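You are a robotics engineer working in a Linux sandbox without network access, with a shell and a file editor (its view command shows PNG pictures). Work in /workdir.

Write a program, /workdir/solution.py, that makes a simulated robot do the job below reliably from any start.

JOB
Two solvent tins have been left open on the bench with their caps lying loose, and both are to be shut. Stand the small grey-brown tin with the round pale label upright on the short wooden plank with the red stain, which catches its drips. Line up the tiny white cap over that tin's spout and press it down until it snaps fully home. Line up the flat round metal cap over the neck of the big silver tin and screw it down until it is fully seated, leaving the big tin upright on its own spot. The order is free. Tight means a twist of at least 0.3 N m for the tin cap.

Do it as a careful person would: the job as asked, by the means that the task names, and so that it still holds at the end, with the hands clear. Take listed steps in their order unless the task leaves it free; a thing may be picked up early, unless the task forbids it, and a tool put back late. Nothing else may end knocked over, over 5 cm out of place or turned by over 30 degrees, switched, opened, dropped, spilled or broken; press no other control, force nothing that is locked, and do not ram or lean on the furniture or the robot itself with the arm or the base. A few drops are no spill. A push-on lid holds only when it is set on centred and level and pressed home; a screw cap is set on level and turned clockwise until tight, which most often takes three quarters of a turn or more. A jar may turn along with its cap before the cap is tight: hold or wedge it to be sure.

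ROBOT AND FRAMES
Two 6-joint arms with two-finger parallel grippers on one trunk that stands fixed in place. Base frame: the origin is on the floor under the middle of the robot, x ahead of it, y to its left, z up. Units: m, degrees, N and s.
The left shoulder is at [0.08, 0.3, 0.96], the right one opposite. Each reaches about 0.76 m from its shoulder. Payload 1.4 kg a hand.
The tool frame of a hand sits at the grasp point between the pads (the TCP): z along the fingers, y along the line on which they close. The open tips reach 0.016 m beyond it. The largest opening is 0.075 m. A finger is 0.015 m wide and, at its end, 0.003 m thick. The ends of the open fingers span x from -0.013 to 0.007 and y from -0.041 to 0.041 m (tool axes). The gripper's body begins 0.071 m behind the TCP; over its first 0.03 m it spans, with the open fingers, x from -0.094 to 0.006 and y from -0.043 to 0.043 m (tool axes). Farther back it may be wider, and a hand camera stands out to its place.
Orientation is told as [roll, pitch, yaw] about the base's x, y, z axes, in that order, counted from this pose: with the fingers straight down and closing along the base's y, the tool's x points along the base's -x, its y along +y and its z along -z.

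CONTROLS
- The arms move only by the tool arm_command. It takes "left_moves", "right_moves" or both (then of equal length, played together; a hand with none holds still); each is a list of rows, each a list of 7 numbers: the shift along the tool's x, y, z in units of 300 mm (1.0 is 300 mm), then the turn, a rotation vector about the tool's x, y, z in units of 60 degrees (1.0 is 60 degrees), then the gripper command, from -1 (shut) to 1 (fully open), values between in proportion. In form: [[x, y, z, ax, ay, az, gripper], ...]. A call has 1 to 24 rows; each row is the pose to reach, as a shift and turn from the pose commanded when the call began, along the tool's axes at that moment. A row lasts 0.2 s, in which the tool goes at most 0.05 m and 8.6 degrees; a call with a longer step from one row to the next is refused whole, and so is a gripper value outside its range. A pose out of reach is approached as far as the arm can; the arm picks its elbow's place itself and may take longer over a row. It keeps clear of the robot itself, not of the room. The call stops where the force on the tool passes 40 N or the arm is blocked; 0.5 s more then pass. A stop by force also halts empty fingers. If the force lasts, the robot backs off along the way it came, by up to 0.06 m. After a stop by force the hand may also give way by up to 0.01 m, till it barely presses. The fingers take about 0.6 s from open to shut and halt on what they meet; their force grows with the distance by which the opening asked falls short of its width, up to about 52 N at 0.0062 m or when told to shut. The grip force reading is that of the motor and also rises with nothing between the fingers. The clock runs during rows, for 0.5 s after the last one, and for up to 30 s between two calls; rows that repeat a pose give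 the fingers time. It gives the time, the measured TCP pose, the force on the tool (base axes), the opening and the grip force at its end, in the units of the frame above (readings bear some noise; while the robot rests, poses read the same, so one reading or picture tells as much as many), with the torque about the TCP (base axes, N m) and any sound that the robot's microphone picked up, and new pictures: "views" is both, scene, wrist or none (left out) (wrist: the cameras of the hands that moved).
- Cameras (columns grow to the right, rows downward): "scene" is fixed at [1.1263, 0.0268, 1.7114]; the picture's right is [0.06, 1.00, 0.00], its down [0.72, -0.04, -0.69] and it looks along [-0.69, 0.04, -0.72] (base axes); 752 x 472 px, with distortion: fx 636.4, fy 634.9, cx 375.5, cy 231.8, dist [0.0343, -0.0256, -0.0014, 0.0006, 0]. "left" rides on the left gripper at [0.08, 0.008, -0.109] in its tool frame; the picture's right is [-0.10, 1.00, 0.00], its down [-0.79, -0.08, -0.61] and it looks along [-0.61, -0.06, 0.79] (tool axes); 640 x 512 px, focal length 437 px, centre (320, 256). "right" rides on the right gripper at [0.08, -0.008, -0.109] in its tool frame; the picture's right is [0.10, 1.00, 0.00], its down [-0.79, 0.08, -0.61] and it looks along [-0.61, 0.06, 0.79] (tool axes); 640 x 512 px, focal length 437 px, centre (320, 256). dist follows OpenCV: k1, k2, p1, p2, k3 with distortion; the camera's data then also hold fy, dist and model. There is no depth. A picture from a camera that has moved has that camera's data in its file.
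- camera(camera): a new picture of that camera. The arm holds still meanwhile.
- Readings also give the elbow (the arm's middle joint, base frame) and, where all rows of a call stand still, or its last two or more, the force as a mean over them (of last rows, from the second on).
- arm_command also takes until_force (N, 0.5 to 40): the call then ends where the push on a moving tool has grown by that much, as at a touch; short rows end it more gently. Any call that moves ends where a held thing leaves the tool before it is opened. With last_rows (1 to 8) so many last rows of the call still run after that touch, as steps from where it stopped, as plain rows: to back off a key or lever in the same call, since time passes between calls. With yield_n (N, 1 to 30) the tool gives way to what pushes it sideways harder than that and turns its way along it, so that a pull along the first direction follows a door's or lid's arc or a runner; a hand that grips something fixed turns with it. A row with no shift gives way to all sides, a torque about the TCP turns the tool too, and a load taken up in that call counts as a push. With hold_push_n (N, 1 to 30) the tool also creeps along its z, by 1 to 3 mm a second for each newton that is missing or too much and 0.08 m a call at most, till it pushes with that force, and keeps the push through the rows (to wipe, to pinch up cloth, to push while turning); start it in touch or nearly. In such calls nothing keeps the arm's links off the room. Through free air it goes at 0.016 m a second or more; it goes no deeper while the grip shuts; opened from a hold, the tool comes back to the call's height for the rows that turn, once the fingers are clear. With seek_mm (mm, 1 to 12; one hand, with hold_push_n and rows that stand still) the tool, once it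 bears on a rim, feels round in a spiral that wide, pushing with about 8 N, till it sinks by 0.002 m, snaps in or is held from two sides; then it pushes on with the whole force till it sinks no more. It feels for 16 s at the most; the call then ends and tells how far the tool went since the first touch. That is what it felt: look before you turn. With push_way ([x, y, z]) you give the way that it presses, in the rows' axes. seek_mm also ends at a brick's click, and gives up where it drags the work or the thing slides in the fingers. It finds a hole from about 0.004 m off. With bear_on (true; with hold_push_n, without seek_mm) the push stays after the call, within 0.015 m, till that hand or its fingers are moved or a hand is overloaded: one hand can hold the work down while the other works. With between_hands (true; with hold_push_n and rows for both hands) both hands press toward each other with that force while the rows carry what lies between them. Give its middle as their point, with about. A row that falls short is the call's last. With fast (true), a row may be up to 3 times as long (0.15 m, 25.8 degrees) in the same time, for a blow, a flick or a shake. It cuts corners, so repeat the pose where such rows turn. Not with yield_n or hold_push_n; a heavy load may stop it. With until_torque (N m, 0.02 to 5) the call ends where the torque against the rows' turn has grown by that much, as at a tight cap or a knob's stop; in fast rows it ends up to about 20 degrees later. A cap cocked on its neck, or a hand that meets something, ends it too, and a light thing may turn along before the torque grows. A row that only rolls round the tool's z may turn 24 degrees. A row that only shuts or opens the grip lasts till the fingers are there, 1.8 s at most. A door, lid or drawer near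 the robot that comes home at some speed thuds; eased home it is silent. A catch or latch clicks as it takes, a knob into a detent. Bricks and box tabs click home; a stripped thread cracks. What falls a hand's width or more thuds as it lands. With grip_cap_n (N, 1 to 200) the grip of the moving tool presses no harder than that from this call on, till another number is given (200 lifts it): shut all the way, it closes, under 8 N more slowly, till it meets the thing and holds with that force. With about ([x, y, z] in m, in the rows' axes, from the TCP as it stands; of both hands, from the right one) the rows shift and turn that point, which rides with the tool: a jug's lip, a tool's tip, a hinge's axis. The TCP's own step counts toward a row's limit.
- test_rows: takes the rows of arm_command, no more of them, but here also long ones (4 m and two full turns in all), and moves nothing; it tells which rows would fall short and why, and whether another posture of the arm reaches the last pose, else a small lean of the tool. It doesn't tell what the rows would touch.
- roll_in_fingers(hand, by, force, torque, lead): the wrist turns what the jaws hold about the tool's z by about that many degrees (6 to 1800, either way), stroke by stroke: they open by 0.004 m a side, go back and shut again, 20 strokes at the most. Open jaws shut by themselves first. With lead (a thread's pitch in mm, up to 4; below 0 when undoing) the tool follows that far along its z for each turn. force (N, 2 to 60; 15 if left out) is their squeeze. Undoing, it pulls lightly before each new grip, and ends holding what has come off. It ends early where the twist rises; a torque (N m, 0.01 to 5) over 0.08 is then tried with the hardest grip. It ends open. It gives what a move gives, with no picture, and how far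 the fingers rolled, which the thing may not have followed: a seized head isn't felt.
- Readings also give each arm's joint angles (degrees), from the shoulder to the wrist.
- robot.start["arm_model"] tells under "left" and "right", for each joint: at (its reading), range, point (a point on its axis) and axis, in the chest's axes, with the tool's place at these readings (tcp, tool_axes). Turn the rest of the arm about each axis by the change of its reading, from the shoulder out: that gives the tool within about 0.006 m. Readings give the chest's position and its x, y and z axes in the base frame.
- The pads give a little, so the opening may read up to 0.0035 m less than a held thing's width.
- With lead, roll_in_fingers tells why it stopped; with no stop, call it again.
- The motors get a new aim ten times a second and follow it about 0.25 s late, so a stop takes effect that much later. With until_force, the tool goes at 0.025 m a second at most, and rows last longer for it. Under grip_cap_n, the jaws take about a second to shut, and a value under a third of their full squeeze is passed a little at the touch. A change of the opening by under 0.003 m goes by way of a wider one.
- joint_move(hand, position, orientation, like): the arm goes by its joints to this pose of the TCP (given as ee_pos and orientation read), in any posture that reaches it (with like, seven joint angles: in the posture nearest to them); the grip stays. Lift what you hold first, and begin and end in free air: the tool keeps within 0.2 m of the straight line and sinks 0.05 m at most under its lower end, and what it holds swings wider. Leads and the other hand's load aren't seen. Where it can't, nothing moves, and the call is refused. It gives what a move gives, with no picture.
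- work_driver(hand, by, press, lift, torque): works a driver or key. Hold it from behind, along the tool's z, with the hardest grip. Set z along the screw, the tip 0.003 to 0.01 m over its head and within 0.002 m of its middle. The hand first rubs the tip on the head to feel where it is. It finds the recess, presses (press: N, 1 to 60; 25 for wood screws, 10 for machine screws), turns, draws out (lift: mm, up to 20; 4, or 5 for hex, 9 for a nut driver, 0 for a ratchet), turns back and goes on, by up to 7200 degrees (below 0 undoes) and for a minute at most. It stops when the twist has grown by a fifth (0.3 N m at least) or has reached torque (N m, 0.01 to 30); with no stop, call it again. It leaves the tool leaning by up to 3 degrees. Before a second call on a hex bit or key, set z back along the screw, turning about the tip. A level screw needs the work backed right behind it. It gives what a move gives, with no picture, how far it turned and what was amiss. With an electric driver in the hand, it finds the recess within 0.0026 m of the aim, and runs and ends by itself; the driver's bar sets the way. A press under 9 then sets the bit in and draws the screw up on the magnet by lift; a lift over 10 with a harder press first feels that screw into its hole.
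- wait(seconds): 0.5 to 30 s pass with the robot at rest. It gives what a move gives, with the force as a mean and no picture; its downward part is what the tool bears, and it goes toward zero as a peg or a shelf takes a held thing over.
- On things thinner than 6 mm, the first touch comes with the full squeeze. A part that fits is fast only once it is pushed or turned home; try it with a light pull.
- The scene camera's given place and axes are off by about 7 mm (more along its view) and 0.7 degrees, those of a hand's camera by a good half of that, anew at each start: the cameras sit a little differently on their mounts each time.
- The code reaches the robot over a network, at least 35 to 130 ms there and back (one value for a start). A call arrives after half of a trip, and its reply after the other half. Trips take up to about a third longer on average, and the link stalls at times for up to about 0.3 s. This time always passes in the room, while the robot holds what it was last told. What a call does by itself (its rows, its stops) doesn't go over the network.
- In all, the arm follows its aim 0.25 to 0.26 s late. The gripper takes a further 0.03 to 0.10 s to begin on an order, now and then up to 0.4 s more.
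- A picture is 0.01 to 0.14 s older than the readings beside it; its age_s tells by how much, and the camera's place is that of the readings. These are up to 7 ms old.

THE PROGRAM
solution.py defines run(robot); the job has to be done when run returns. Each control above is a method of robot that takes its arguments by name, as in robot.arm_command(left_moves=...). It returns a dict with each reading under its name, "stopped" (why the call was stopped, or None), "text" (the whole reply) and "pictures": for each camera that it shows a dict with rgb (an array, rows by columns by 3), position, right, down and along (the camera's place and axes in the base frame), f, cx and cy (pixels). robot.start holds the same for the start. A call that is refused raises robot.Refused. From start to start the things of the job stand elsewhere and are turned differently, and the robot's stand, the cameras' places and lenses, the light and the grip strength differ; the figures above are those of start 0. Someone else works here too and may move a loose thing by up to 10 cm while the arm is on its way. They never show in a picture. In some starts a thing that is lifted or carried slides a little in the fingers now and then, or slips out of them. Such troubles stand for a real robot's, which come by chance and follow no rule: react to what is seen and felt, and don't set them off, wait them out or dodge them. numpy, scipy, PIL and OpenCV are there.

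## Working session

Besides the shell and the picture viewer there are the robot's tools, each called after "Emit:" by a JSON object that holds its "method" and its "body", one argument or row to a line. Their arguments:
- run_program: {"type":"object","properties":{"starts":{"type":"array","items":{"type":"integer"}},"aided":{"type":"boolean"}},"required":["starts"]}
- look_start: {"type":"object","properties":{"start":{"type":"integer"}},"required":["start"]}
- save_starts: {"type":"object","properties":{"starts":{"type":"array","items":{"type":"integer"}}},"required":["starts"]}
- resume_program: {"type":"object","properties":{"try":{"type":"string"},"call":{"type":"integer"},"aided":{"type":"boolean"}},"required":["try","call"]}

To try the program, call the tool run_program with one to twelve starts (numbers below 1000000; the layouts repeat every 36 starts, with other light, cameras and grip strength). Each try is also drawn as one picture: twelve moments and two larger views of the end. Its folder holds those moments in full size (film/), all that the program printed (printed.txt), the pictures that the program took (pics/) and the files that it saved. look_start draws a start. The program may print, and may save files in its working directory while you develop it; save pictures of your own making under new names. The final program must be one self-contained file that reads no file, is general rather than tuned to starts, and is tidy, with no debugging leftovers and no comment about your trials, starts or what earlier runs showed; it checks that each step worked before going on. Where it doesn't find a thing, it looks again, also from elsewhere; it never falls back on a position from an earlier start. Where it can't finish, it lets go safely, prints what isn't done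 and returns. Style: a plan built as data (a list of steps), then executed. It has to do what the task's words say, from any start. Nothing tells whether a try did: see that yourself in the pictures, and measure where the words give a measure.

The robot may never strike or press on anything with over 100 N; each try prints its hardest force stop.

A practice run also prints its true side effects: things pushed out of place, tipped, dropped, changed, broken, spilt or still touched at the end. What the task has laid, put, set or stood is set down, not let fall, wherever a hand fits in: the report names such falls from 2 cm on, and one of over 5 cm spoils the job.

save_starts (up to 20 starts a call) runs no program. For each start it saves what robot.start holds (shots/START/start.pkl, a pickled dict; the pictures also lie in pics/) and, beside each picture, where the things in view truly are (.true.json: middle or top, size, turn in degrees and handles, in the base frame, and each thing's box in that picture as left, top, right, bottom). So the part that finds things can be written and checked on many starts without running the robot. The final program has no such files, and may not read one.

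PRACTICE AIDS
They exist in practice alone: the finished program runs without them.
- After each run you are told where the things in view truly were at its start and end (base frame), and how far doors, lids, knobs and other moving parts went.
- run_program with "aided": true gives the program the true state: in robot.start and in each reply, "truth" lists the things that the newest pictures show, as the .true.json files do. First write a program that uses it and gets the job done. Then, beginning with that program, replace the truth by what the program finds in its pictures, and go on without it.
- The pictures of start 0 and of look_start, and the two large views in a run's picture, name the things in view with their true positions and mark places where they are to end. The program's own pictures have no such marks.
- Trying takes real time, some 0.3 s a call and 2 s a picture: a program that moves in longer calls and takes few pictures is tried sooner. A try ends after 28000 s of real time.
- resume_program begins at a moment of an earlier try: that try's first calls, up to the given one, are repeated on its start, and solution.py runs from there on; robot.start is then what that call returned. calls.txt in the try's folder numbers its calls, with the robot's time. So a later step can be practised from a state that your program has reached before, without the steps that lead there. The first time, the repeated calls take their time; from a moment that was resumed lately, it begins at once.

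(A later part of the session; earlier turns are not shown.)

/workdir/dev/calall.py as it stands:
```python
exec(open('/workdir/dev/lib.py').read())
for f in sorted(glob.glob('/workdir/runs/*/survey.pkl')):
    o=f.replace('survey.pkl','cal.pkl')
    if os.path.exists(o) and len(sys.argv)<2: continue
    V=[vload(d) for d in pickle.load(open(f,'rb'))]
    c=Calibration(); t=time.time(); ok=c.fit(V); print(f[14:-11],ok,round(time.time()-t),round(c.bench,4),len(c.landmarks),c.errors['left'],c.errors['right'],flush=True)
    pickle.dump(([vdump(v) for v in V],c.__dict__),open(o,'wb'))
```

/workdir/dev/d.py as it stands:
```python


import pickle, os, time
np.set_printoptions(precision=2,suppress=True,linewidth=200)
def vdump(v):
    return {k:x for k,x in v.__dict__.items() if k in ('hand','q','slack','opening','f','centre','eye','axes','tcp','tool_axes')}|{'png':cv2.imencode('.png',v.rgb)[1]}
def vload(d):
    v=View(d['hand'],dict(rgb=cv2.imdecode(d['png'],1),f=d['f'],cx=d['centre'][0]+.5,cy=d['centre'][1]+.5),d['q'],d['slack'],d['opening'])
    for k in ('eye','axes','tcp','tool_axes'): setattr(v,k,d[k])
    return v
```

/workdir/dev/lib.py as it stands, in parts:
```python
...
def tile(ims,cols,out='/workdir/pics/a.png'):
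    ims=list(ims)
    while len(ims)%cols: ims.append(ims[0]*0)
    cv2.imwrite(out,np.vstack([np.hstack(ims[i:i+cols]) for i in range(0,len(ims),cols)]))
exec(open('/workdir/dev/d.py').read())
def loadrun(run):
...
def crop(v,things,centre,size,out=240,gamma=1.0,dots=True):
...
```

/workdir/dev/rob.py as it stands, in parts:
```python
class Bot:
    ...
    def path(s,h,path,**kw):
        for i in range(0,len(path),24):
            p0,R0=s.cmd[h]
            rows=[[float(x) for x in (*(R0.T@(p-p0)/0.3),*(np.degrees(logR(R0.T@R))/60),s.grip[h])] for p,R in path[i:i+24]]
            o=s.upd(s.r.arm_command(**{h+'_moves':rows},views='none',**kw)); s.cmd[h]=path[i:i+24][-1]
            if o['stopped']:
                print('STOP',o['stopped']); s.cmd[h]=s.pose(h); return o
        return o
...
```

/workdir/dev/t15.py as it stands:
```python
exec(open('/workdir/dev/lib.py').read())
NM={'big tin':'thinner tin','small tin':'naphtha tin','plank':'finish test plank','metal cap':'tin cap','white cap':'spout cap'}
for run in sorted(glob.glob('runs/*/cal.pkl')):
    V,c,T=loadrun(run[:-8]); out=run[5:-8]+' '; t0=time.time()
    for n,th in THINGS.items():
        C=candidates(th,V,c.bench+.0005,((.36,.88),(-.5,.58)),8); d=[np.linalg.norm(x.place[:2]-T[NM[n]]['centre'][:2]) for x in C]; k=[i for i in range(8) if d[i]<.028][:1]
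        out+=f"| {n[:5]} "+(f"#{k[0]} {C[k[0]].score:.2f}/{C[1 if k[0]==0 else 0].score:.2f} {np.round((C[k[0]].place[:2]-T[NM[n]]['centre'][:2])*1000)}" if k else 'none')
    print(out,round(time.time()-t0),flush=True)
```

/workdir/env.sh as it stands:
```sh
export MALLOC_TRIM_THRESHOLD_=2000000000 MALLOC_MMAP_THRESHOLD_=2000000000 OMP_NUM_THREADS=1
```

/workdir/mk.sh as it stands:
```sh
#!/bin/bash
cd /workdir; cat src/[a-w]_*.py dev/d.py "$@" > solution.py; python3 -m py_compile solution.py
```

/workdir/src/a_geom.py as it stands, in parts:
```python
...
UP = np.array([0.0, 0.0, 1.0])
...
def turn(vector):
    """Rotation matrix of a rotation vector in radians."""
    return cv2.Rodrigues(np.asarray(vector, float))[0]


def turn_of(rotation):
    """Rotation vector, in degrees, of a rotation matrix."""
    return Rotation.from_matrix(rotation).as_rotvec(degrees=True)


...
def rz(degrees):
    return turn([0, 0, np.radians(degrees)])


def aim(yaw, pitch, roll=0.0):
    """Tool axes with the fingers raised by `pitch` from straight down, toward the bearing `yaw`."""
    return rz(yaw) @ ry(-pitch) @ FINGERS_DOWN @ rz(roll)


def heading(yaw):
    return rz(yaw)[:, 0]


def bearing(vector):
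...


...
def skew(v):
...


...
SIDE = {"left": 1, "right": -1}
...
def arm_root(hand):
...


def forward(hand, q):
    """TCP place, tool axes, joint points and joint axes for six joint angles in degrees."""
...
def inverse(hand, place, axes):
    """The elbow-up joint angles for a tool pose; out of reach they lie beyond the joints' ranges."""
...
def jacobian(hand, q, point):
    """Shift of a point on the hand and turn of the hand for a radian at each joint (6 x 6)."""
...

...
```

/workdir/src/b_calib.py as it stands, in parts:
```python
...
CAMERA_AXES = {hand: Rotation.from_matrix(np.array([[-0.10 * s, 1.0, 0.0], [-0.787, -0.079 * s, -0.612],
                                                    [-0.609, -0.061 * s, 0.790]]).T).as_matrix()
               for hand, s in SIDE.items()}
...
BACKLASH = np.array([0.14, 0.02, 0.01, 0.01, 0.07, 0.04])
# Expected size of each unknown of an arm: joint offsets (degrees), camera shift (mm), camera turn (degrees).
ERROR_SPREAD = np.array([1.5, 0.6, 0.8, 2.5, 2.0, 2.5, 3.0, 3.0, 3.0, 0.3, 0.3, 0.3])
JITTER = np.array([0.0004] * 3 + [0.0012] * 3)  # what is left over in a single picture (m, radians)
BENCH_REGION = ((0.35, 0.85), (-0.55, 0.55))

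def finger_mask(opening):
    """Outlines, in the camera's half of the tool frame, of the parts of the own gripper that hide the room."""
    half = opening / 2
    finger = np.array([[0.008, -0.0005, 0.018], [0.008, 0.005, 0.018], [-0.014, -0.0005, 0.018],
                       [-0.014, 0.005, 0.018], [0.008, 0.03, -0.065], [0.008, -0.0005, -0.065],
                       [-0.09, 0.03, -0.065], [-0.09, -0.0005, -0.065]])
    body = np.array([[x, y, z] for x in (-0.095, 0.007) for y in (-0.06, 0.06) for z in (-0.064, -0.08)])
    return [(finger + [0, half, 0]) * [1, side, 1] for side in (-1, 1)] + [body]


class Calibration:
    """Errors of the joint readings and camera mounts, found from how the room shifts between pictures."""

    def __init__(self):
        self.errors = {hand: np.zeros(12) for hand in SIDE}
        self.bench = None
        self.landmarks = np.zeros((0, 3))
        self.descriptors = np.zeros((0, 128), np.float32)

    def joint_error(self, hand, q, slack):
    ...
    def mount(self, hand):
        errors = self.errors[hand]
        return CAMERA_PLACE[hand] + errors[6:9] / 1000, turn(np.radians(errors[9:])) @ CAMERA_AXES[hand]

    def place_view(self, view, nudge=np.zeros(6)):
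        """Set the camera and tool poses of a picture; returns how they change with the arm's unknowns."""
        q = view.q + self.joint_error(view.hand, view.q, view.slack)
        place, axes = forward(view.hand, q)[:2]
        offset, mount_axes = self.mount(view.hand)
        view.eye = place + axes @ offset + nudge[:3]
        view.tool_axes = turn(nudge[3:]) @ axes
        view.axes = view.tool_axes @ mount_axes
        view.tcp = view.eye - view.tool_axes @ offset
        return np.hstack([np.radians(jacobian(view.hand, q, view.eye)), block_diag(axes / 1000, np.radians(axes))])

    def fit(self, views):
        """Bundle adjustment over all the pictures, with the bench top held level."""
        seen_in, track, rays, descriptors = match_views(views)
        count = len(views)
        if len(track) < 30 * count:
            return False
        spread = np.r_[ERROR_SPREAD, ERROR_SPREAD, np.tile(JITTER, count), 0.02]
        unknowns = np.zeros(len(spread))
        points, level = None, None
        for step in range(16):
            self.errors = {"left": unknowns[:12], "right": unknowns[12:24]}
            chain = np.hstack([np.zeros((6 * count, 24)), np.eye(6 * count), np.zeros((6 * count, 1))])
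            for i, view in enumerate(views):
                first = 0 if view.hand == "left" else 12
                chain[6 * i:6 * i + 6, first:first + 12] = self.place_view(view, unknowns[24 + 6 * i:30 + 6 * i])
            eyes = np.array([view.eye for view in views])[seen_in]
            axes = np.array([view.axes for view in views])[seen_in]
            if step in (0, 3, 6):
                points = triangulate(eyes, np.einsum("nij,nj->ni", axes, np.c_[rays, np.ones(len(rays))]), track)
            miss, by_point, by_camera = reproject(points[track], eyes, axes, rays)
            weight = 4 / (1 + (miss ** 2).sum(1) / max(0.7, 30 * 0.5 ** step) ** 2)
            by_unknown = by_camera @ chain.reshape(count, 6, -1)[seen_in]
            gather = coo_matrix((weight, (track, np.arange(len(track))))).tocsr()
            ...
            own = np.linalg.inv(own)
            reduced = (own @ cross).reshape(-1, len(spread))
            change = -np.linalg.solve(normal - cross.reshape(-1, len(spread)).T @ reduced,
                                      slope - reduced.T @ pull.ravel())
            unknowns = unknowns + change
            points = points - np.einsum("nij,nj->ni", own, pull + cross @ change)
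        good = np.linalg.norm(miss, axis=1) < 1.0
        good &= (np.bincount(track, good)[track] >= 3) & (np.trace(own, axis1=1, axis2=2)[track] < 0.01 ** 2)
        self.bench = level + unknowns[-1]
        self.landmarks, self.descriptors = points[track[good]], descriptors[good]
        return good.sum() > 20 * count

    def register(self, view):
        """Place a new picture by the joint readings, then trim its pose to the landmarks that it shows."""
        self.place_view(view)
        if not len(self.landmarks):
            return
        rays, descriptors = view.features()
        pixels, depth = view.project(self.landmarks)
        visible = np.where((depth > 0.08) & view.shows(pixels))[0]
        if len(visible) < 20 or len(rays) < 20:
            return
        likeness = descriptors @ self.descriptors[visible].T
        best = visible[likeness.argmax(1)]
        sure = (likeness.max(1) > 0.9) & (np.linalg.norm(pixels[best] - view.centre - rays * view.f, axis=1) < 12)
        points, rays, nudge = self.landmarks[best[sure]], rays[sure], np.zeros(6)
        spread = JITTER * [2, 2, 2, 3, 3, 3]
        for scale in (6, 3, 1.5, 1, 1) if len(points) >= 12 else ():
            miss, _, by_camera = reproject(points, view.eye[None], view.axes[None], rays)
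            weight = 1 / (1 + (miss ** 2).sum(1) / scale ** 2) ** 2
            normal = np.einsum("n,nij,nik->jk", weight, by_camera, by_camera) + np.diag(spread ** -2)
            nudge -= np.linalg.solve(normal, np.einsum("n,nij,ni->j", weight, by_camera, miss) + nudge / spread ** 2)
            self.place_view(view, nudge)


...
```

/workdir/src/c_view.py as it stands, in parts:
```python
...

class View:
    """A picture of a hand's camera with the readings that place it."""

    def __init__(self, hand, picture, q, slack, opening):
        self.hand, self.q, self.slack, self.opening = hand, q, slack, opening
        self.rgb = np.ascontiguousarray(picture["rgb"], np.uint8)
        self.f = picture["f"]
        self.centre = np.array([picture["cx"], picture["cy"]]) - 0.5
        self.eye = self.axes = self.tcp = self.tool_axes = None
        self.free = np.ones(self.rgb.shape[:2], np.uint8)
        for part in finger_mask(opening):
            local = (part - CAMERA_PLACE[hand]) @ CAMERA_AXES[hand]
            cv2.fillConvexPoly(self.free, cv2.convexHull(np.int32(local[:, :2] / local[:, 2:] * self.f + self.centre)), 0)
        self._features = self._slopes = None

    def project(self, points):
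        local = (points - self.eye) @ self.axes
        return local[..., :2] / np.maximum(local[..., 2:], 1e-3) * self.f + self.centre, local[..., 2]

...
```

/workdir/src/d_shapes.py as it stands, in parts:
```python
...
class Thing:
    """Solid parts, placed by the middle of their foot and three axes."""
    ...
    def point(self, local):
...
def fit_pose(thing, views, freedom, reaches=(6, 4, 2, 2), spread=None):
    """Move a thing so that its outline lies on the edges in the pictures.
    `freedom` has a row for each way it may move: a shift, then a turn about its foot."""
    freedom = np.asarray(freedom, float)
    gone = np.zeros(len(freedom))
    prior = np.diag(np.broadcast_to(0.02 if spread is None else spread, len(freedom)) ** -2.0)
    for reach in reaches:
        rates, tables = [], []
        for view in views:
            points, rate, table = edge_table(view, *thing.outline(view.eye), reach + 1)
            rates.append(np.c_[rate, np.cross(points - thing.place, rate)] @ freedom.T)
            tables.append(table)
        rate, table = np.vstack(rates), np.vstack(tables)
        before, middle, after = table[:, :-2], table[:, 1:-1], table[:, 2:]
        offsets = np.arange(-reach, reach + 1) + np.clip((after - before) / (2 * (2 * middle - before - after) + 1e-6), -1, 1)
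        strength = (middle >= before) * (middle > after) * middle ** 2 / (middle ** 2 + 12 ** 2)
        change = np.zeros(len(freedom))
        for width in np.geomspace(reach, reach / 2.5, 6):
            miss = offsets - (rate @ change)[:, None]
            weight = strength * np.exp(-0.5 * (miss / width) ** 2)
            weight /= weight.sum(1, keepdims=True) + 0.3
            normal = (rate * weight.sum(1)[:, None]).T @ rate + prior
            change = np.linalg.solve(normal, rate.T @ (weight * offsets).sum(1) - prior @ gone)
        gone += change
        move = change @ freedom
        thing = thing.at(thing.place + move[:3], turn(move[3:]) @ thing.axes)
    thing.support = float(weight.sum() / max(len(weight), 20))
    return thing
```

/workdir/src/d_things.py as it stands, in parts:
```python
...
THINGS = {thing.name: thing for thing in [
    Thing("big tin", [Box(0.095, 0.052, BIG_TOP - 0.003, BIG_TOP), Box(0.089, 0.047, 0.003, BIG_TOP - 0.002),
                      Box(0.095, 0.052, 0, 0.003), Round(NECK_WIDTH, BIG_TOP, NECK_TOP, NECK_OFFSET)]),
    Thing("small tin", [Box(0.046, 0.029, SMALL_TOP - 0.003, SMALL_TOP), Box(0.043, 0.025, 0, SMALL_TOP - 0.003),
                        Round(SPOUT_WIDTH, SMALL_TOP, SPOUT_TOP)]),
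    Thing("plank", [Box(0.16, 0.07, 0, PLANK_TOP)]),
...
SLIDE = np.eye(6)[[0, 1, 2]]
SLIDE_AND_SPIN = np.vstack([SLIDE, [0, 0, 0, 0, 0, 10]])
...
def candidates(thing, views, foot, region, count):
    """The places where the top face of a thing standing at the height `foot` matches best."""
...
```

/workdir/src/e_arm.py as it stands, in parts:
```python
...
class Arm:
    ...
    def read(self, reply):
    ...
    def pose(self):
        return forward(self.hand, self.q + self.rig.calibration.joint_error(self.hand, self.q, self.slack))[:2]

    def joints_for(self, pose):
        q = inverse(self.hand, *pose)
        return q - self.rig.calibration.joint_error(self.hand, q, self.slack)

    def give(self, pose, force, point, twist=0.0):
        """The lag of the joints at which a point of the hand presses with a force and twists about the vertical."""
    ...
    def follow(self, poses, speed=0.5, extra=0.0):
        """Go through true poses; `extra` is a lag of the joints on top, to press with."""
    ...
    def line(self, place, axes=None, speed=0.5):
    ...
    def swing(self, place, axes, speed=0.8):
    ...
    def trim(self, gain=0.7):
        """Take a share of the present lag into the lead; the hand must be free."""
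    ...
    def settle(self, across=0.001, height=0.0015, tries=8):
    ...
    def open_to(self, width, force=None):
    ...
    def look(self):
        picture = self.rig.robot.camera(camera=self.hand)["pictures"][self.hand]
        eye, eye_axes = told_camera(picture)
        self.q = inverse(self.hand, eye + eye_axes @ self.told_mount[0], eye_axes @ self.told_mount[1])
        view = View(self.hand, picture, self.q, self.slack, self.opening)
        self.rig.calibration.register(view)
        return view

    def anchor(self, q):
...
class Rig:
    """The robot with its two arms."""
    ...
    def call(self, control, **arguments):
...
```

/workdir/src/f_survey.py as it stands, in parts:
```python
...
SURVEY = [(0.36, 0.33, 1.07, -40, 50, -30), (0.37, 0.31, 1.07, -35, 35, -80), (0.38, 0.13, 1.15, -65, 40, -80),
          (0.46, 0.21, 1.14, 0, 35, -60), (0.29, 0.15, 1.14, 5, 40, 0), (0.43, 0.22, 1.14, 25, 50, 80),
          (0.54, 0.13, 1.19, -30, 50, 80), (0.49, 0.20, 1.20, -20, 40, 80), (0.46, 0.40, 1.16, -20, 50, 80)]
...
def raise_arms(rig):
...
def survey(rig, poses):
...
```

```bash
cd /workdir; . env.sh; python3 - <<'E'
s=open('src/b_calib.py').read()
s=s.replace('''# Expected size of each unknown of an arm: joint offsets (degrees), camera shift (mm), camera turn (degrees).
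ERROR_SPREAD = np.array([1.5, 0.6, 0.8, 2.5, 2.0, 2.5, 3.0, 3.0, 3.0, 0.3, 0.3, 0.3])
JITTER = np.array([0.0004] * 3 + [0.0012] * 3)''','''# Expected size of each unknown of an arm: joint offsets (degrees), the camera's shift (mm) and turn (degrees),
# the root's shift (mm) and lean (degrees).
ERROR_SPREAD = np.r_[1.0, 0.5, 0.6, 2.5, 2.0, 2.5, [3.0] * 3, [0.3] * 3, 8.0, 8.0, 4.0, 0.5, 0.5]
JITTER = np.array([0.0003] * 3 + [0.0008] * 3)''')
a=s.index('def finger_mask'); b=s.index('class Calibration')
s=s[:a]+s[b:]
s=s.replace("{hand: np.zeros(12) for hand in SIDE}","{hand: np.zeros(len(ERROR_SPREAD)) for hand in SIDE}")
s=s.replace("errors[9:])) @ CAMERA_AXES[hand]","errors[9:12])) @ CAMERA_AXES[hand]")
a=s.index('    def place_view'); b=s.index('    def fit(')
s=s[:a]+'''    def root(self, hand):
        errors = self.errors[hand]
        return arm_root(hand) + errors[12:15] / 1000, turn(np.radians([*errors[15:], 0]))

    def true_pose(self, hand, q, slack):
        place, axes = forward(hand, q + self.joint_error(hand, q, slack))[:2]
        root, lean = self.root(hand)
        return root + lean @ (place - arm_root(hand)), lean @ axes

    def joints_for(self, hand, pose, slack=0.0):
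        """What the joints read when the tool truly has this pose."""
        root, lean = self.root(hand)
        q = inverse(hand, arm_root(hand) + (pose[0] - root) @ lean, lean.T @ pose[1])
        return q - self.joint_error(hand, q, slack)

    def place_view(self, view, nudge=np.zeros(6)):
        """Set the camera and tool poses of a picture; returns how they change with the arm's unknowns."""
        place, axes = self.true_pose(view.hand, view.q, view.slack)
        offset, mount_axes = self.mount(view.hand)
        view.eye = place + axes @ offset + nudge[:3]
        view.tool_axes = turn(nudge[3:]) @ axes
        view.axes = view.tool_axes @ mount_axes
        view.tcp = view.eye - view.tool_axes @ offset
        by_lean = np.vstack([-skew(view.eye - arm_root(view.hand)), np.eye(3)])[:, :2]
        return np.hstack([np.radians(jacobian(view.hand, view.q + self.errors[view.hand][:6], view.eye)),
                          block_diag(axes / 1000, np.radians(axes)), np.eye(6, 3) / 1000, np.radians(by_lean)])

'''+s[b:]
s=s.replace('''        count = len(views)
''','''        count, each = len(views), len(ERROR_SPREAD)
''')
s=s.replace('{"left": unknowns[:12], "right": unknowns[12:24]}','{"left": unknowns[:each], "right": unknowns[each:2 * each]}')
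s=s.replace('''np.zeros((6 * count, 24))''','''np.zeros((6 * count, 2 * each))''')
s=s.replace('''                first = 0 if view.hand == "left" else 12
                chain[6 * i:6 * i + 6, first:first + 12] = self.place_view(view, unknowns[24 + 6 * i:30 + 6 * i])''','''                first = 0 if view.hand == "left" else each
                chain[6 * i:6 * i + 6, first:first + each] = self.place_view(view, unknowns[2 * each + 6 * i:][:6])''')
s=s.replace('''        self.bench = level + unknowns[-1]
''','''        for view in views:
            view.mask_fingers(self.mount(view.hand))
        self.bench = level + unknowns[-1]
''')
s=s.replace('''        self.place_view(view)
        if not len''','''        self.place_view(view)
        view.mask_fingers(self.mount(view.hand))
        if not len''')
open('src/b_calib.py','w').write(s)
s=open('src/c_view.py').read()
a=s.index('        self.eye = self.axes'); b=s.index('    def project')
s=s[:a]+'''        self.eye = self.axes = self.tcp = self.tool_axes = self.free = None
        self._features = self._slopes = None

    def mask_fingers(self, mount):
        """Mark the pixels that the own gripper leaves free."""
        self.free = np.ones(self.rgb.shape[:2], np.uint8)
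        fingers = [(part + [0, self.opening / 2, 0]) * [1, side, 1] for part in FINGER for side in (-1, 1)]
        for part in fingers + [GRIPPER_BODY]:
            local = (part - mount[0]) @ mount[1]
            cv2.fillConvexPoly(self.free, cv2.convexHull(np.int32(local[:, :2] / local[:, 2:] * self.f + self.centre)), 0)

'''+s[b:]
s=s.replace('class View:','''# Cross-sections of a finger in the tool frame: z, the span in x, the thickness.
FINGER_SECTIONS = [(0.0165, -0.012, 0.005, 0.003), (-0.015, -0.036, 0.007, 0.009), (-0.065, -0.09, 0.007, 0.03)]
FINGER = [np.array([[x, y, z] for z, back, front, thick in FINGER_SECTIONS[k:k + 2]
                    for x in (back, front) for y in (-0.0003, thick)]) for k in (0, 1)]
GRIPPER_BODY = np.array([[x, y, z] for x in (-0.095, 0.007) for y in (-0.06, 0.06) for z in (-0.064, -0.08)])


class View:''')
open('src/c_view.py','w').write(s)
s=open('src/e_arm.py').read()
s=s.replace('''        return forward(self.hand, self.q + self.rig.calibration.joint_error(self.hand, self.q, self.slack))[:2]''','''        return self.rig.calibration.true_pose(self.hand, self.q, self.slack)''')
s=s.replace('''        q = inverse(self.hand, *pose)
        return q - self.rig.calibration.joint_error(self.hand, q, self.slack)''','''        return self.rig.calibration.joints_for(self.hand, pose, self.slack)''')
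open('src/e_arm.py','w').write(s)
s=open('dev/d.py').read()
s=s.replace("    return v\n","    o=(v.eye-v.tcp)@v.tool_axes; v.mask_fingers((o,v.tool_axes.T@v.axes))\n    return v\n")
open('dev/d.py','w').write(s)
E
sed -i 's/c.errors\[.left.\],c.errors\[.right.\],flush/flush/' dev/calall.py; python3 dev/calall.py 1;  python3 dev/t15.py
cat > dev/t19.py <<'E'
exec(open('/workdir/dev/lib.py').read())
ims=[]
for r in (26,9,77):
    V,c,T=loadrun(f'runs/011_start{r}')
    for h in SIDE:
        W=[v for v in V if v.hand==h]; im=np.uint8(np.percentile([v.rgb[:,:,::-1] for v in W],75,axis=0)); cv2.drawContours(im,cv2.findContours(W[0].free,1,1)[0],-1,(0,255,0)); ims.append(im[::-1,::-1][:380])
tile(ims,3)
E
python3 dev/t19.py
```

```text
010_start0 True 18 0.8977 2003
011_start118 True 12 0.8992 2578
011_start12 True 13 0.8968 1621
011_start159 True 13 0.9009 2446
011_start200 True 16 0.8977 1488
011_start241 True 12 0.8972 2188
011_start26 True 13 0.9005 1237
011_start282 True 10 0.9018 2006
011_start31 True 12 0.8966 3157
011_start41 True 17 0.9014 1696
011_start77 True 16 0.9018 1470
011_start9 True 12 0.8998 2567
010_start0 | big t #0 0.37/0.25 [-1. -8.]| small #0 0.28/0.14 [ 1. -4.]| plank #0 0.33/0.28 [ 3. -6.]| metal #0 0.61/0.21 [ 2. -6.]| white #0 0.67/0.21 [ 5. -5.] 2
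011_start118 | big t #0 0.29/0.25 [-11.  -4.]| small #0 0.27/0.15 [-9. -6.]| plank #0 0.42/0.32 [-4. -4.]| metal #0 0.62/0.22 [-7. -4.]| white #0 0.72/0.19 [-6. -3.] 2
011_start12 | big t #0 0.34/0.25 [16. 12.]| small #0 0.33/0.18 [15.  2.]| plank #0 0.45/0.37 [15.  3.]| metal #0 0.62/0.24 [18.  3.]| white #0 0.71/0.34 [18.  4.] 2
011_start159 | big t #0 0.34/0.22 [-11.   3.]| small #0 0.27/0.15 [-13.   7.]| plank #0 0.43/0.31 [-11.   3.]| metal #0 0.61/0.24 [-10.   4.]| white #0 0.71/0.21 [-9.  4.] 2
011_start200 | big t #0 0.36/0.25 [ 1. -4.]| small #0 0.37/0.17 [2. 1.]| plank #0 0.42/0.29 [ 2. -3.]| metal #0 0.62/0.23 [ 2. -1.]| white #0 0.71/0.28 [ 3. -2.] 2
011_start241 | big t #0 0.29/0.20 [7. 8.]| small #0 0.25/0.17 [5. 7.]| plank #0 0.42/0.33 [4. 3.]| metal #0 0.62/0.26 [8. 4.]| white #0 0.69/0.21 [8. 3.] 2
011_start26 | big t #0 0.39/0.25 [1. 0.]| small #0 0.31/0.18 [2. 1.]| plank #0 0.41/0.32 [ 3. -2.]| metal #0 0.66/0.22 [ 3. -1.]| white #0 0.64/0.32 [ 3. -0.] 2
011_start282 | big t #0 0.35/0.25 [-23.  -1.]| small #0 0.33/0.17 [-21.  -4.]| plank #0 0.47/0.31 [-18.  -2.]| metal #0 0.63/0.24 [-20.  -2.]| white #0 0.70/0.31 [-19.  -1.] 2
011_start31 | big t #0 0.29/0.22 [-6. -1.]| small #0 0.25/0.15 [-4. -1.]| plank #0 0.46/0.37 [-2. -1.]| metal #0 0.62/0.19 [-5. -1.]| white #0 0.69/0.19 [-2. -1.] 2
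011_start41 | big t #0 0.38/0.24 [-14.  -1.]| small #0 0.35/0.18 [-15.   2.]| plank #0 0.44/0.28 [-12.  -1.]| metal #0 0.65/0.21 [-13.  -0.]| white #0 0.68/0.32 [-13.   1.] 2
011_start77 | big t #0 0.38/0.24 [-12.  -1.]| small #0 0.36/0.18 [-13.   2.]| plank #0 0.43/0.27 [-12.  -1.]| metal #0 0.66/0.20 [-11.  -0.]| white #0 0.64/0.30 [-12.  -1.] 2
011_start9 | big t #0 0.29/0.21 [-13.  -1.]| small #0 0.21/0.14 [-16.   4.]| plank #0 0.37/0.30 [-15.   1.]| metal #0 0.60/0.19 [-12.   1.]| white #0 0.67/0.20 [-13.   1.] 2
```

View /workdir/pics/a.png

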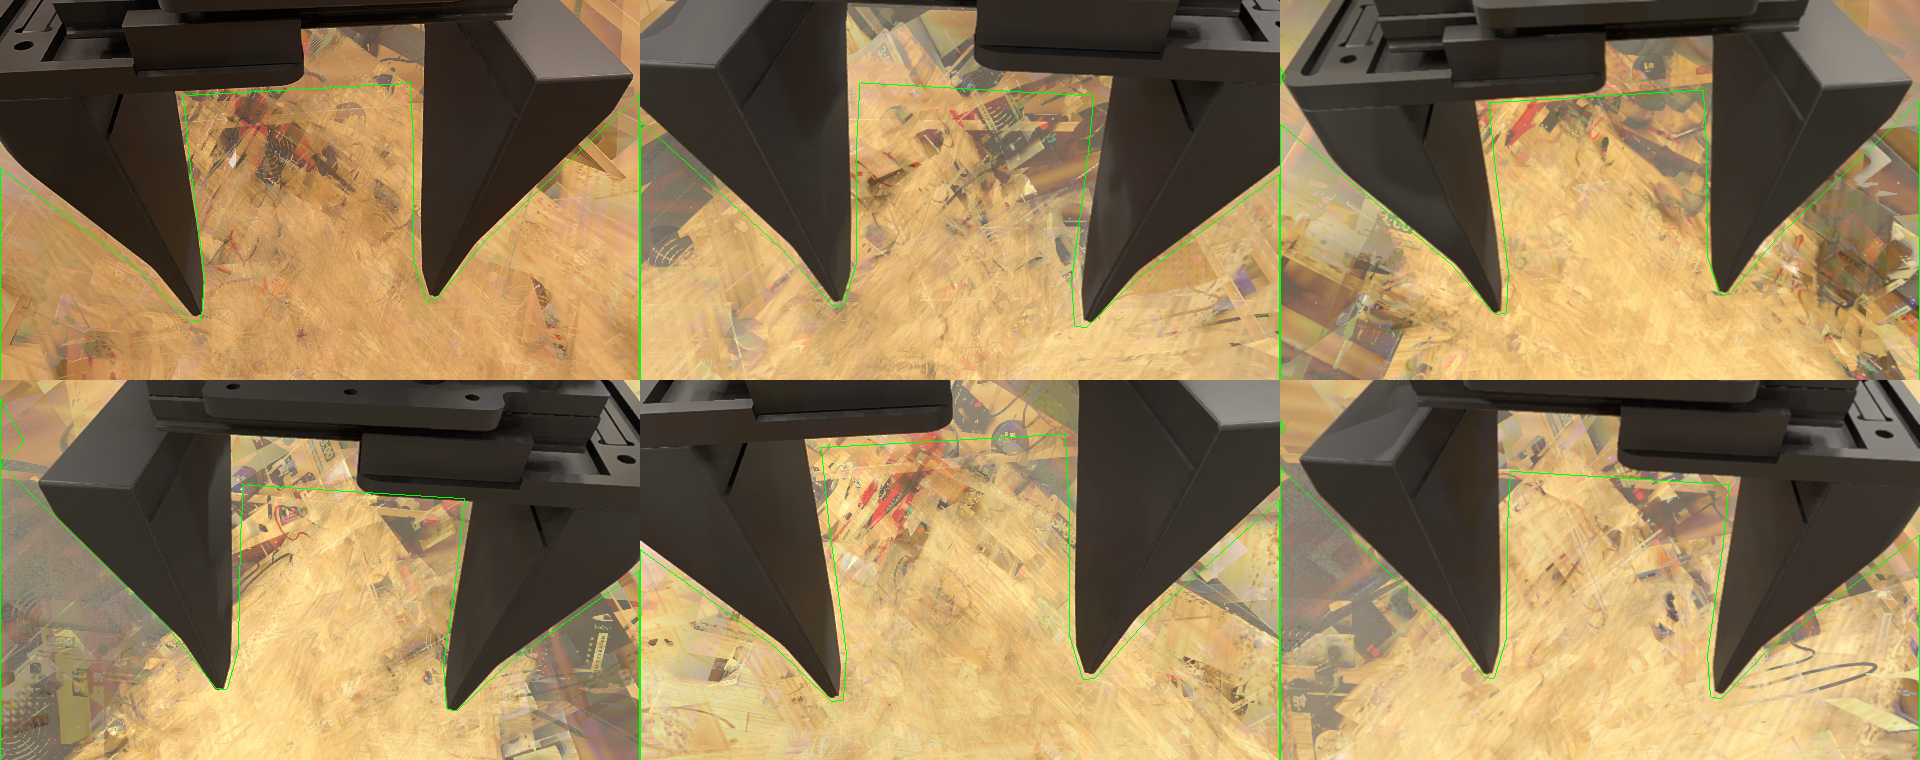

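```bash
cd /workdir; . env.sh
cat >> src/d_things.py <<'E'


def locate(name, views, foot, region):
    """The best fit of a thing standing at the height `foot` within a region."""
    thing = THINGS[name]
    guesses = candidates(thing, views, foot, region, 4)
    if name == "big tin":
        guesses += [guess.at(guess.place, rz(180) @ guess.axes) for guess in guesses]
    freedom = SLIDE if isinstance(thing.parts[0], Round) else SLIDE_AND_SPIN
    return max((fit_pose(guess, views, freedom, spread=0.005) for guess in guesses), key=lambda fit: fit.support)
E
cat >> dev/d.py <<'E'
class Spy:
    """counts calls, keeps last reply"""
    def __init__(s,robot,n=0): s.r=robot; s.n=n; s.start=robot.start; s.last=dict(robot.start); s.Refused=robot.Refused
    def __getattr__(s,name):
        def f(**kw):
            o=getattr(s.r,name)(**kw); s.n+=1; s.last.update(o)
            for l in o.get('text','').split('\n'):
                if any(w in l.lower() for w in ('sound','heard','click','thud','micro')): print('   >>',s.n,l)
            return o
        return f
def save(rig,**extra):
    d=dict(n=rig.robot.n,cal=rig.calibration.__dict__,arms={h:{k:v for k,v in a.__dict__.items() if k!='rig'} for h,a in rig.arms.items()},start=rig.robot.start,
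           extra={k:({n:(t.place,t.axes) for n,t in v.items()} if k=='things' else v) for k,v in extra.items()})
    pickle.dump(d,open(f'state{rig.robot.n}.pkl','wb')); print('saved state at call',rig.robot.n)
def load(robot,path):
    d=pickle.load(open('/workdir/runs/'+path,'rb')); spy=Spy(robot,d['n']); spy.start=d['start']; rig=Rig(spy); rig.calibration.__dict__.update(d['cal'])
    for h,a in rig.arms.items(): a.__dict__.update(d['arms'][h])
    e=d['extra']; e['things']={n:THINGS[n].at(*p) for n,p in e['things'].items()}; rig.call(spy.wait,seconds=0.5)
    return rig,e
def snap(arm,tag):
    v=arm.look(); pickle.dump(vdump(v),open(f'v{arm.rig.robot.n:03d}_{arm.hand}_{tag}.pkl','wb')); return v
def tr(rig,name):
    t=rig.robot.last.get('truth') or []
    for x in (t['things'] if isinstance(t,dict) else t):
        if x['name']==name: return {k:v for k,v in x.items() if k not in('name','box','size')}
E
cat > dev/e6.py <<'E'
def run(robot):
    rig=Rig(Spy(robot)); raise_arms(rig); V=survey(rig,SURVEY); c=rig.calibration; print(c.fit(V),c.bench)
    things={n:locate(n,V,c.bench,((.36,.88),(-.5,.58))) for n in THINGS}
    for n,t in things.items(): print(n,t.place*1000,bearing(t.axes[:,0]),t.support)
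    L=c.landmarks; L=L[(L[:,2]>c.bench-.03)&(L[:,2]<c.bench+.003)&(abs(L[:,1])<.55)]; print('edge',np.percentile(L[:,0],[.5,1,2,5]))
    for a in rig.arms.values(): a.goal=a.pose()
    save(rig,things=things)
E
./mk.sh dev/e6.py
```

```text
(no output)
```

Emit:
{"method": "run_program", "body": {
  "starts": [26,0,9],
  "aided": true
}}

```text
start 26: the program ran to its end; ended at 34 s after 32 calls; force stops 0; side effects: none; picture: runs/012_start26/film.png
truly, at the start (base frame, m): naphtha tin middle [0.52, 0.03, 0.962], turned -90.0 degrees; finish test plank middle [0.498, 0.31, 0.91], turned -110.0 degrees; thinner tin middle [0.54, -0.17, 0.993], turned -90.0 degrees; spout cap middle [0.47, 0.1, 0.908], turned -90.0 degrees; tin cap middle [0.48, -0.07, 0.906], turned -90.0 degrees; nine volt battery middle [0.71, 0.185, 0.924], turned -90.0 degrees; grimy bridge cover middle [0.725, 0.35, 0.908], turned -78.0 degrees; spare pickup middle [0.73, 0.25, 0.908], turned -82.0 degrees; solder spool middle [0.72, -0.18, 0.917], turned -150.0 degrees
truly, at the end (base frame, m): naphtha tin middle [0.52, 0.03, 0.962], turned -90.0 degrees; finish test plank middle [0.498, 0.31, 0.91], turned -110.0 degrees; thinner tin middle [0.54, -0.17, 0.993], turned -90.0 degrees; tin cap middle [0.48, -0.07, 0.906], turned -90.0 degrees
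True 0.8991973132849598
big tin [ 545.33 -169.66  898.25] -90.06799523757459 0.4873338023925196
small tin [525.06  30.19 898.3 ] 89.247309648495 0.5154220993460461
plank [502.99 309.47 898.87] 70.12060939300028 0.55638866386049
metal cap [485.23 -69.84 899.18] 0.0 0.688761161200632
white cap [474.93  99.93 899.19] 0.0 0.6571945740330739
edge [0.46 0.47 0.48 0.49]
saved state at call 32

start 0: the program ran to its end; ended at 36 s after 32 calls; force stops 0; side effects: none; picture: runs/012_start0/film.png
truly, at the start (base frame, m): naphtha tin middle [0.62, 0.08, 0.962], turned -90.0 degrees; finish test plank middle [0.666, 0.246, 0.91], turned -102.0 degrees; thinner tin middle [0.64, -0.12, 0.993], turned -90.0 degrees; spout cap middle [0.57, 0.15, 0.908], turned -90.0 degrees; tin cap middle [0.58, -0.02, 0.906], turned -90.0 degrees; nine volt battery middle [0.81, 0.235, 0.924], turned -90.0 degrees; spare pickup middle [0.83, 0.3, 0.908], turned -82.0 degrees; grimy bridge cover middle [0.825, 0.4, 0.908], turned -78.0 degrees
truly, at the end (base frame, m): naphtha tin middle [0.62, 0.08, 0.962], turned -90.0 degrees; finish test plank middle [0.666, 0.246, 0.91], turned -102.0 degrees; thinner tin middle [0.64, -0.12, 0.993], turned -90.0 degrees; spout cap middle [0.57, 0.15, 0.908], turned -90.0 degrees
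True 0.8984717378915117
big tin [ 642.33 -125.53  897.76] -90.45170260739266 0.44556099767224444
small tin [623.76  74.66 897.99] 87.26343933917283 0.4723643909409578
plank [671.45 239.8  898.03] 77.40482117229004 0.45171619017087167
metal cap [583.02 -25.06 898.29] 0.0 0.6505701497687619
white cap [574.27 144.86 898.62] 0.0 0.5949353462006332
edge [0.49 0.49 0.49 0.49]
saved state at call 32

start 9: the program ran to its end; ended at 35 s after 32 calls; force stops 0; side effects: none; picture: runs/012_start9/film.png
truly, at the start (base frame, m): naphtha tin middle [0.67, 0.08, 0.962], turned -90.0 degrees; finish test plank middle [0.747, 0.302, 0.91], turned -121.0 degrees; thinner tin middle [0.69, -0.12, 0.993], turned -90.0 degrees; spout cap middle [0.62, 0.15, 0.908], turned -90.0 degrees; tin cap middle [0.63, -0.02, 0.906], turned -90.0 degrees
truly, at the end (base frame, m): naphtha tin middle [0.67, 0.08, 0.962], turned -90.0 degrees; finish test plank middle [0.747, 0.302, 0.91], turned -121.0 degrees; thinner tin middle [0.69, -0.12, 0.993], turned -90.0 degrees; spout cap middle [0.62, 0.15, 0.908], turned -90.0 degrees
True 0.8988855055701015
big tin [ 681.23 -118.37  897.71] -89.92454625917158 0.5030648896661034
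small tin [659.99  81.71 898.28] 87.44122299284311 0.5175548640048855
plank [735.82 303.79 898.11] 59.55153119188696 0.5350106867290281
metal cap [620.05 -18.54 898.57] 0.0 0.6838574568495706
white cap [609.37 151.27 898.74] 0.0 0.6271608432670361
edge [0.53 0.53 0.53 0.53]
saved state at call 32
```

```bash
cd /workdir; tail -n 12 runs/012_*/printed.txt
```

```text
==> runs/012_start0/printed.txt <==
True 0.8984717378915117
big tin [ 642.33 -125.53  897.76] -90.45170260739266 0.44556099767224444
small tin [623.76  74.66 897.99] 87.26343933917283 0.4723643909409578
plank [671.45 239.8  898.03] 77.40482117229004 0.45171619017087167
metal cap [583.02 -25.06 898.29] 0.0 0.6505701497687619
white cap [574.27 144.86 898.62] 0.0 0.5949353462006332
edge [0.49 0.49 0.49 0.49]
saved state at call 32

==> runs/012_start26/printed.txt <==
True 0.8991973132849598
big tin [ 545.33 -169.66  898.25] -90.06799523757459 0.4873338023925196
small tin [525.06  30.19 898.3 ] 89.247309648495 0.5154220993460461
plank [502.99 309.47 898.87] 70.12060939300028 0.55638866386049
metal cap [485.23 -69.84 899.18] 0.0 0.688761161200632
white cap [474.93  99.93 899.19] 0.0 0.6571945740330739
edge [0.46 0.47 0.48 0.49]
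saved state at call 32

==> runs/012_start9/printed.txt <==
True 0.8988855055701015
big tin [ 681.23 -118.37  897.71] -89.92454625917158 0.5030648896661034
small tin [659.99  81.71 898.28] 87.44122299284311 0.5175548640048855
plank [735.82 303.79 898.11] 59.55153119188696 0.5350106867290281
metal cap [620.05 -18.54 898.57] 0.0 0.6838574568495706
white cap [609.37 151.27 898.74] 0.0 0.6271608432670361
edge [0.53 0.53 0.53 0.53]
saved state at call 32
```

```bash
cd /workdir; . env.sh; cat >> dev/d.py <<'E'
TIP=np.array([0.0065,0,0.0145])
def pinch(point,yaw,pitch):
    R=aim(yaw,pitch); return np.asarray(point)-R@TIP,R
def rep(arm,tag,ref=None):
    L=arm.rig.robot.last; h=arm.hand; p,R=arm.pose(); g=ref or arm.goal
    print(f"{arm.rig.robot.n} [{L['t']:.0f}] {tag} dp",(p-g[0])*1000,'dR',turn_of(R@g[1].T).round(1),'F',L[h+'_contact_force'],'T',L[h+'_wrist_torque'][2],'w',L[h+'_grip_width'],L[h+'_grip_force'])
def see(arm,thing,tag,free=SLIDE,reaches=(8,5,3,2),spread=.002):
    v=snap(arm,tag); a=fit_pose(thing,[v],free,reaches,spread); e=v.eye.copy(); arm.rig.calibration.place_view(v); b=fit_pose(thing,[v],free,reaches,spread)
    print('see',tag,'reg',(a.place-thing.place)*1000,'model',(b.place-thing.place)*1000,round(b.support,2),'nudge',(e-v.eye)*1000); return b,v
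def held(arm,thing,grip): 
    p,R=arm.pose(); return thing.at(p+R@grip[0],R@grip[1])
def inhand(v,th): return (th.place-v.tcp)@v.tool_axes, v.tool_axes.T@th.axes
E
cat > dev/e7.py <<'E'
def run(robot):
    rig,e=load(robot,'012_start26/state32.pkl'); T=e['things']; a=rig.arms['left']; cap=T['white cap']; tin=T['small tin']; yaw,pitch=-28,42
    p,R=pinch(cap.place+[0,0,.005],yaw,pitch); print(inverse('left',p,R),inverse('left',*pinch(tin.place+[0,0,.14],yaw,pitch)))
    a.swing(p-heading(yaw)*.05+UP*.06,R); a.open_to(.04); cap,_=see(a,cap,'h1')
    a.line(p+UP*.025); a.settle(); rep(a,'above'); cap,_=see(a,cap,'h2')
    p,R=pinch(cap.place+[0,0,.005],yaw,pitch); a.line(p,speed=.3); rep(a,'down'); a.settle(); rep(a,'settled'); cap,_=see(a,cap,'h3')
    a.open_to(0,25); rep(a,'shut'); cap,v=see(a,cap,'h4'); g=inhand(v,cap); print('in hand',g[0]*1000)
    a.line(p+UP*.03,speed=.3); c2,v=see(a,held(a,cap,g),'h5'); print('in hand',inhand(v,c2)[0]*1000)
    a.line(p+UP*.15-heading(yaw)*.0); 
    top=tin.point([0,0,SPOUT_TOP]); spout=Thing('spout',THINGS['small tin'].parts[::2],tin.place,tin.axes)
    spout,_=see(a,spout,'s1')
    goal=top+UP*.012-R@g[0]; a.line(goal); a.settle(); rep(a,'over'); spout,v=see(a,spout,'s2'); c2=fit_pose(held(a,cap,g),[v],SLIDE,(4,2),.001);print('in hand',inhand(v,c2)[0]*1000)
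    T['small tin']=tin.at(spout.place); save(rig,things=T,g=g)
E
./mk.sh dev/e7.py
cat > dev/crops.py <<'E'
exec(open('/workdir/dev/lib.py').read())
# crops.py size px cols files : crop about the fingertips
ims=[]
for f in sys.argv[4:]:
    v=vload(pickle.load(open(f,'rb'))); c=v.tcp+v.tool_axes@TIP-[0,0,.005]; n=int(sys.argv[2])
    im=crop(v,[],c,float(sys.argv[1]),n,.8); cv2.putText(im,os.path.basename(f)[:-4],(2,12),0,.45,(0,255,0)); ims.append(im)
tile(ims,int(sys.argv[3]))
E
```

```text
(no output)
```

Emit:
{"method": "resume_program", "body": {
  "try": "012_start26",
  "call": 32,
  "aided": true
}}

```text
start 26: the program ran to its end; ended at 64 s after 28 calls; force stops 0; side effects: naphtha tin/cap is still touched; picture: runs/013_start26/film.png
truly, at the start (base frame, m): naphtha tin middle [0.52, 0.03, 0.962], turned -90.0 degrees; finish test plank middle [0.498, 0.31, 0.91], turned -110.0 degrees; thinner tin middle [0.54, -0.17, 0.993], turned -90.0 degrees; spout cap middle [0.47, 0.1, 0.908], turned -90.0 degrees; tin cap middle [0.48, -0.07, 0.906], turned -90.0 degrees; nine volt battery middle [0.71, 0.185, 0.924], turned -90.0 degrees; grimy bridge cover middle [0.725, 0.35, 0.908], turned -78.0 degrees; spare pickup middle [0.73, 0.25, 0.908], turned -82.0 degrees; solder spool middle [0.72, -0.18, 0.917], turned -150.0 degrees
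truly, at the end (base frame, m): naphtha tin middle [0.52, 0.03, 0.962], turned -90.0 degrees; finish test plank middle [0.498, 0.31, 0.91], turned -110.0 degrees; thinner tin middle [0.54, -0.17, 0.993], turned -90.0 degrees; spout cap middle [0.517, 0.033, 1.045], turned -90.0 degrees; tin cap middle [0.48, -0.07, 0.906], turned -90.0 degrees; nine volt battery middle [0.71, 0.185, 0.924], turned -90.0 degrees; wiring block middle [0.73, -0.085, 0.916], turned -90.0 degrees; black probe lead middle [0.755, -0.002, 0.903]; red probe lead middle [0.753, 0.095, 0.903]; nine volt battery middle [0.77, 0.185, 0.924], turned -80.0 degrees; solder spool middle [0.72, -0.18, 0.917], turned -150.0 degrees; brass wool pot middle [0.82, -0.19, 0.913], turned -90.0 degrees; grimy bridge cover middle [0.725, 0.35, 0.908], turned -78.0 degrees; black test probe middle [0.896, -0.028, 0.905], turned -90.0 degrees; red test probe middle [0.896, 0.125, 0.905], turned -90.0 degrees; meter dial middle [0.932, 0.04, 0.946], turned to 0.0 degrees (shut 0.0, open 100.0)
truly, parts that move: meter dial turns from 0 (shut) to 100 (open) degrees: 0 at the start, 0 to 0 on the way, 0 at the end
[-25.24  15.61 108.3   14.12  -1.84   2.05] [-30.51  33.62  51.26  53.15   1.68  -1.87]
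see h1 reg [ 1.08 -0.82 -0.7 ] model [ 0.37 -2.3  -0.66] 0.69 nudge [0.32 0.82 0.09]
38 [41] above dp [-0.16  0.06  0.36] dR [0.1 0.2 0.1] F [-1.0, 0.0, -0.5] T 0.03 w 0.0397 0.0
see h2 reg [ 2.07  1.19 -0.15] model [ 1.91  0.47 -0.08] 0.63 nudge [0.16 0.54 0.03]
40 [43] down dp [ 4.24 -1.26  5.92] dR [-0.3 -0.6  0. ] F [0.4, 0.0, 2.1] T 0.01 w 0.0397 0.0
48 [49] settled dp [-1.1   0.13 -1.66] dR [ 0.2  0.2 -0. ] F [4.8, -2.5, -0.4] T -0.01 w 0.0397 0.0
see h3 reg [0.06 0.12 0.42] model [0.06 0.12 0.42] 0.61 nudge [0. 0. 0.]
50 [52] shut dp [-1.5   1.2  -2.07] dR [0.3 0.2 0.1] F [3.2, -1.5, -0.4] T -0.01 w 0.0123 20.0
see h4 reg [-0.49 -1.    0.03] model [-0.49 -1.    0.03] 0.6 nudge [0. 0. 0.]
in hand [ 6.83 -1.15 17.24]
see h5 reg [ 0.56  1.88 -0.15] model [ 0.06  0.68 -0.44] 0.63 nudge [0.22 1.01 0.25]
in hand [ 6.92 -1.12 17.35]
see s1 reg [ 0.62 -0.94 -0.06] model [ 0.1  -1.98  0.33] 0.48 nudge [ 0.09  0.44 -0.15]
59 [64] over dp [-0.44  0.49  0.24] dR [0.2 0.1 0.2] F [-0.7, -0.1, -0.8] T -0.01 w 0.0123 20.1
see s2 reg [ 1.2   1.41 -0.15] model [ 1.31  1.57 -0.08] 0.44 nudge [-0.06 -0.13  0.02]
in hand [ 6.94 -1.08 17.39]
saved state at call 60
```

```bash
cd /workdir; . env.sh; python3 dev/crops.py .07 400 4 runs/013_start26/v*.pkl
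```

```text
(no output)
```

View /workdir/pics/a.png

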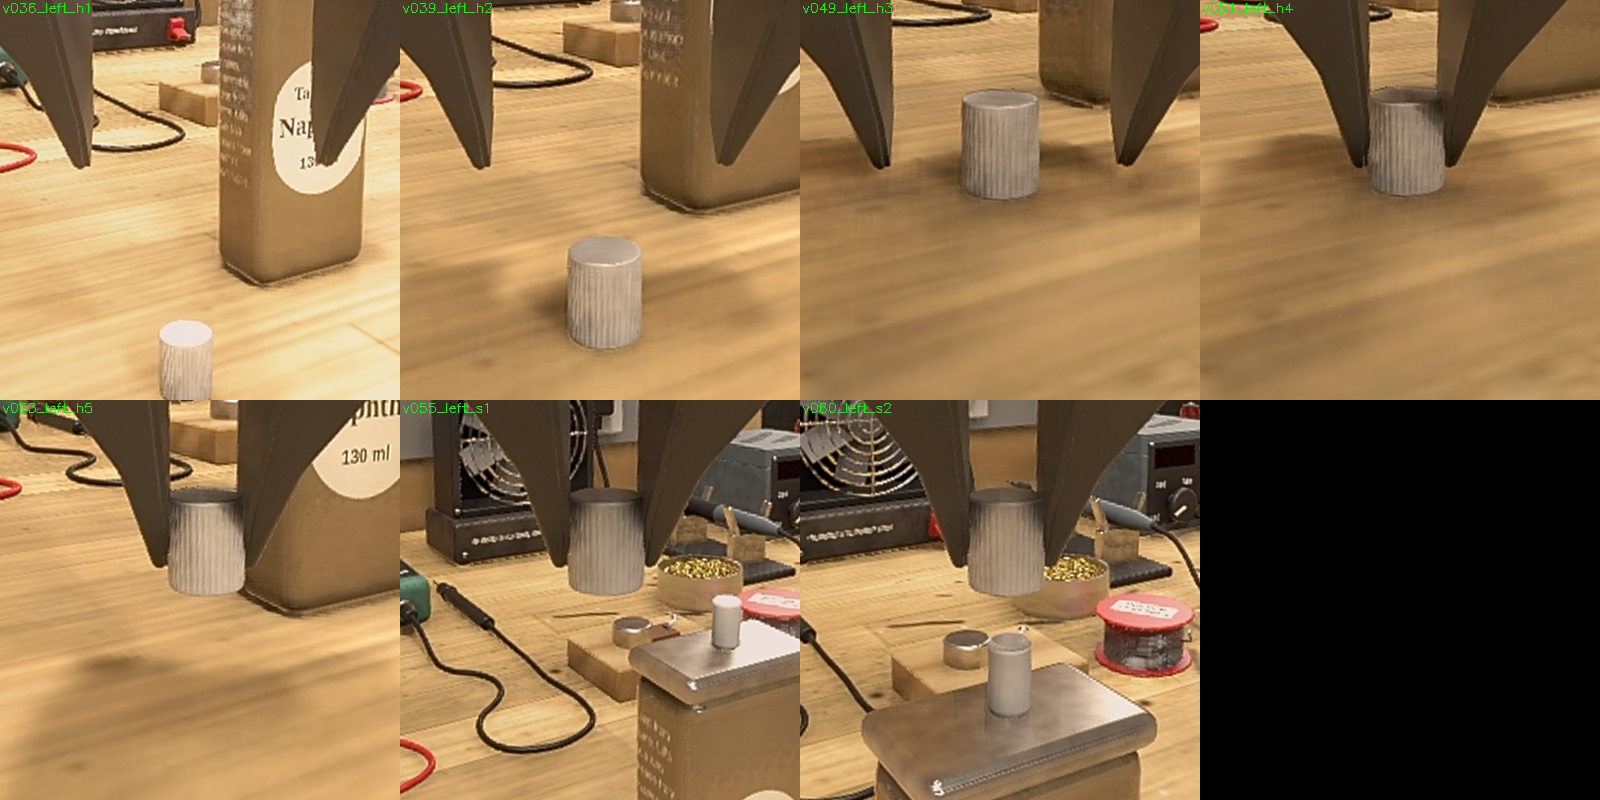

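```bash
cd /workdir; . env.sh; cat > dev/e8.py <<'E'
def run(robot):
    rig,e=load(robot,'013_start26/state60.pkl'); T=e['things']; g=e['g']; a=rig.arms['left']; b=rig.arms['right']
    print(inverse('right',*pinch([.46,-.05,1.06],65,45)))
    b.swing(*pinch([.40,-.08,1.12],65,45)); b.swing(*pinch([.465,-.06,1.06],65,45)); snap(b,'side')
    p,R=a.goal; p=p+[.0028,-.0025,0]; a.line(p)
    for k in range(1,12):
        a.lead+=0; a.follow([(p-UP*.002*k,R)]); rep(a,f'step {k}',(p,R))
        if k<7: a.trim(.5)
        if k in (5,8,11): snap(a,f'k{k}'); print(tr(rig,'spout cap'),tr(rig,'naphtha tin')); snap(b,f'k{k}')
    here=a.pose(); a.lead*=0
    for f in (2,4,6,8,10,12,14,16):
        now=a.pose(); goal=(np.r_[here[0][:2],now[0][2]],R)
        a.follow([goal],extra=a.give(goal,[0,0,-f],goal[0]+R@TIP)); rep(a,f'push {f}',(p,R))
        if f in (4,10,16): snap(a,f'f{f}'); print(tr(rig,'spout cap'),tr(rig,'naphtha tin'))
    snap(b,'end'); a.follow([a.pose()]); a.open_to(.04); a.line(a.goal[0]+UP*.03); snap(a,'end');print(tr(rig,'spout cap'),tr(rig,'naphtha tin'))
E
./mk.sh dev/e8.py
```

```text
(no output)
```

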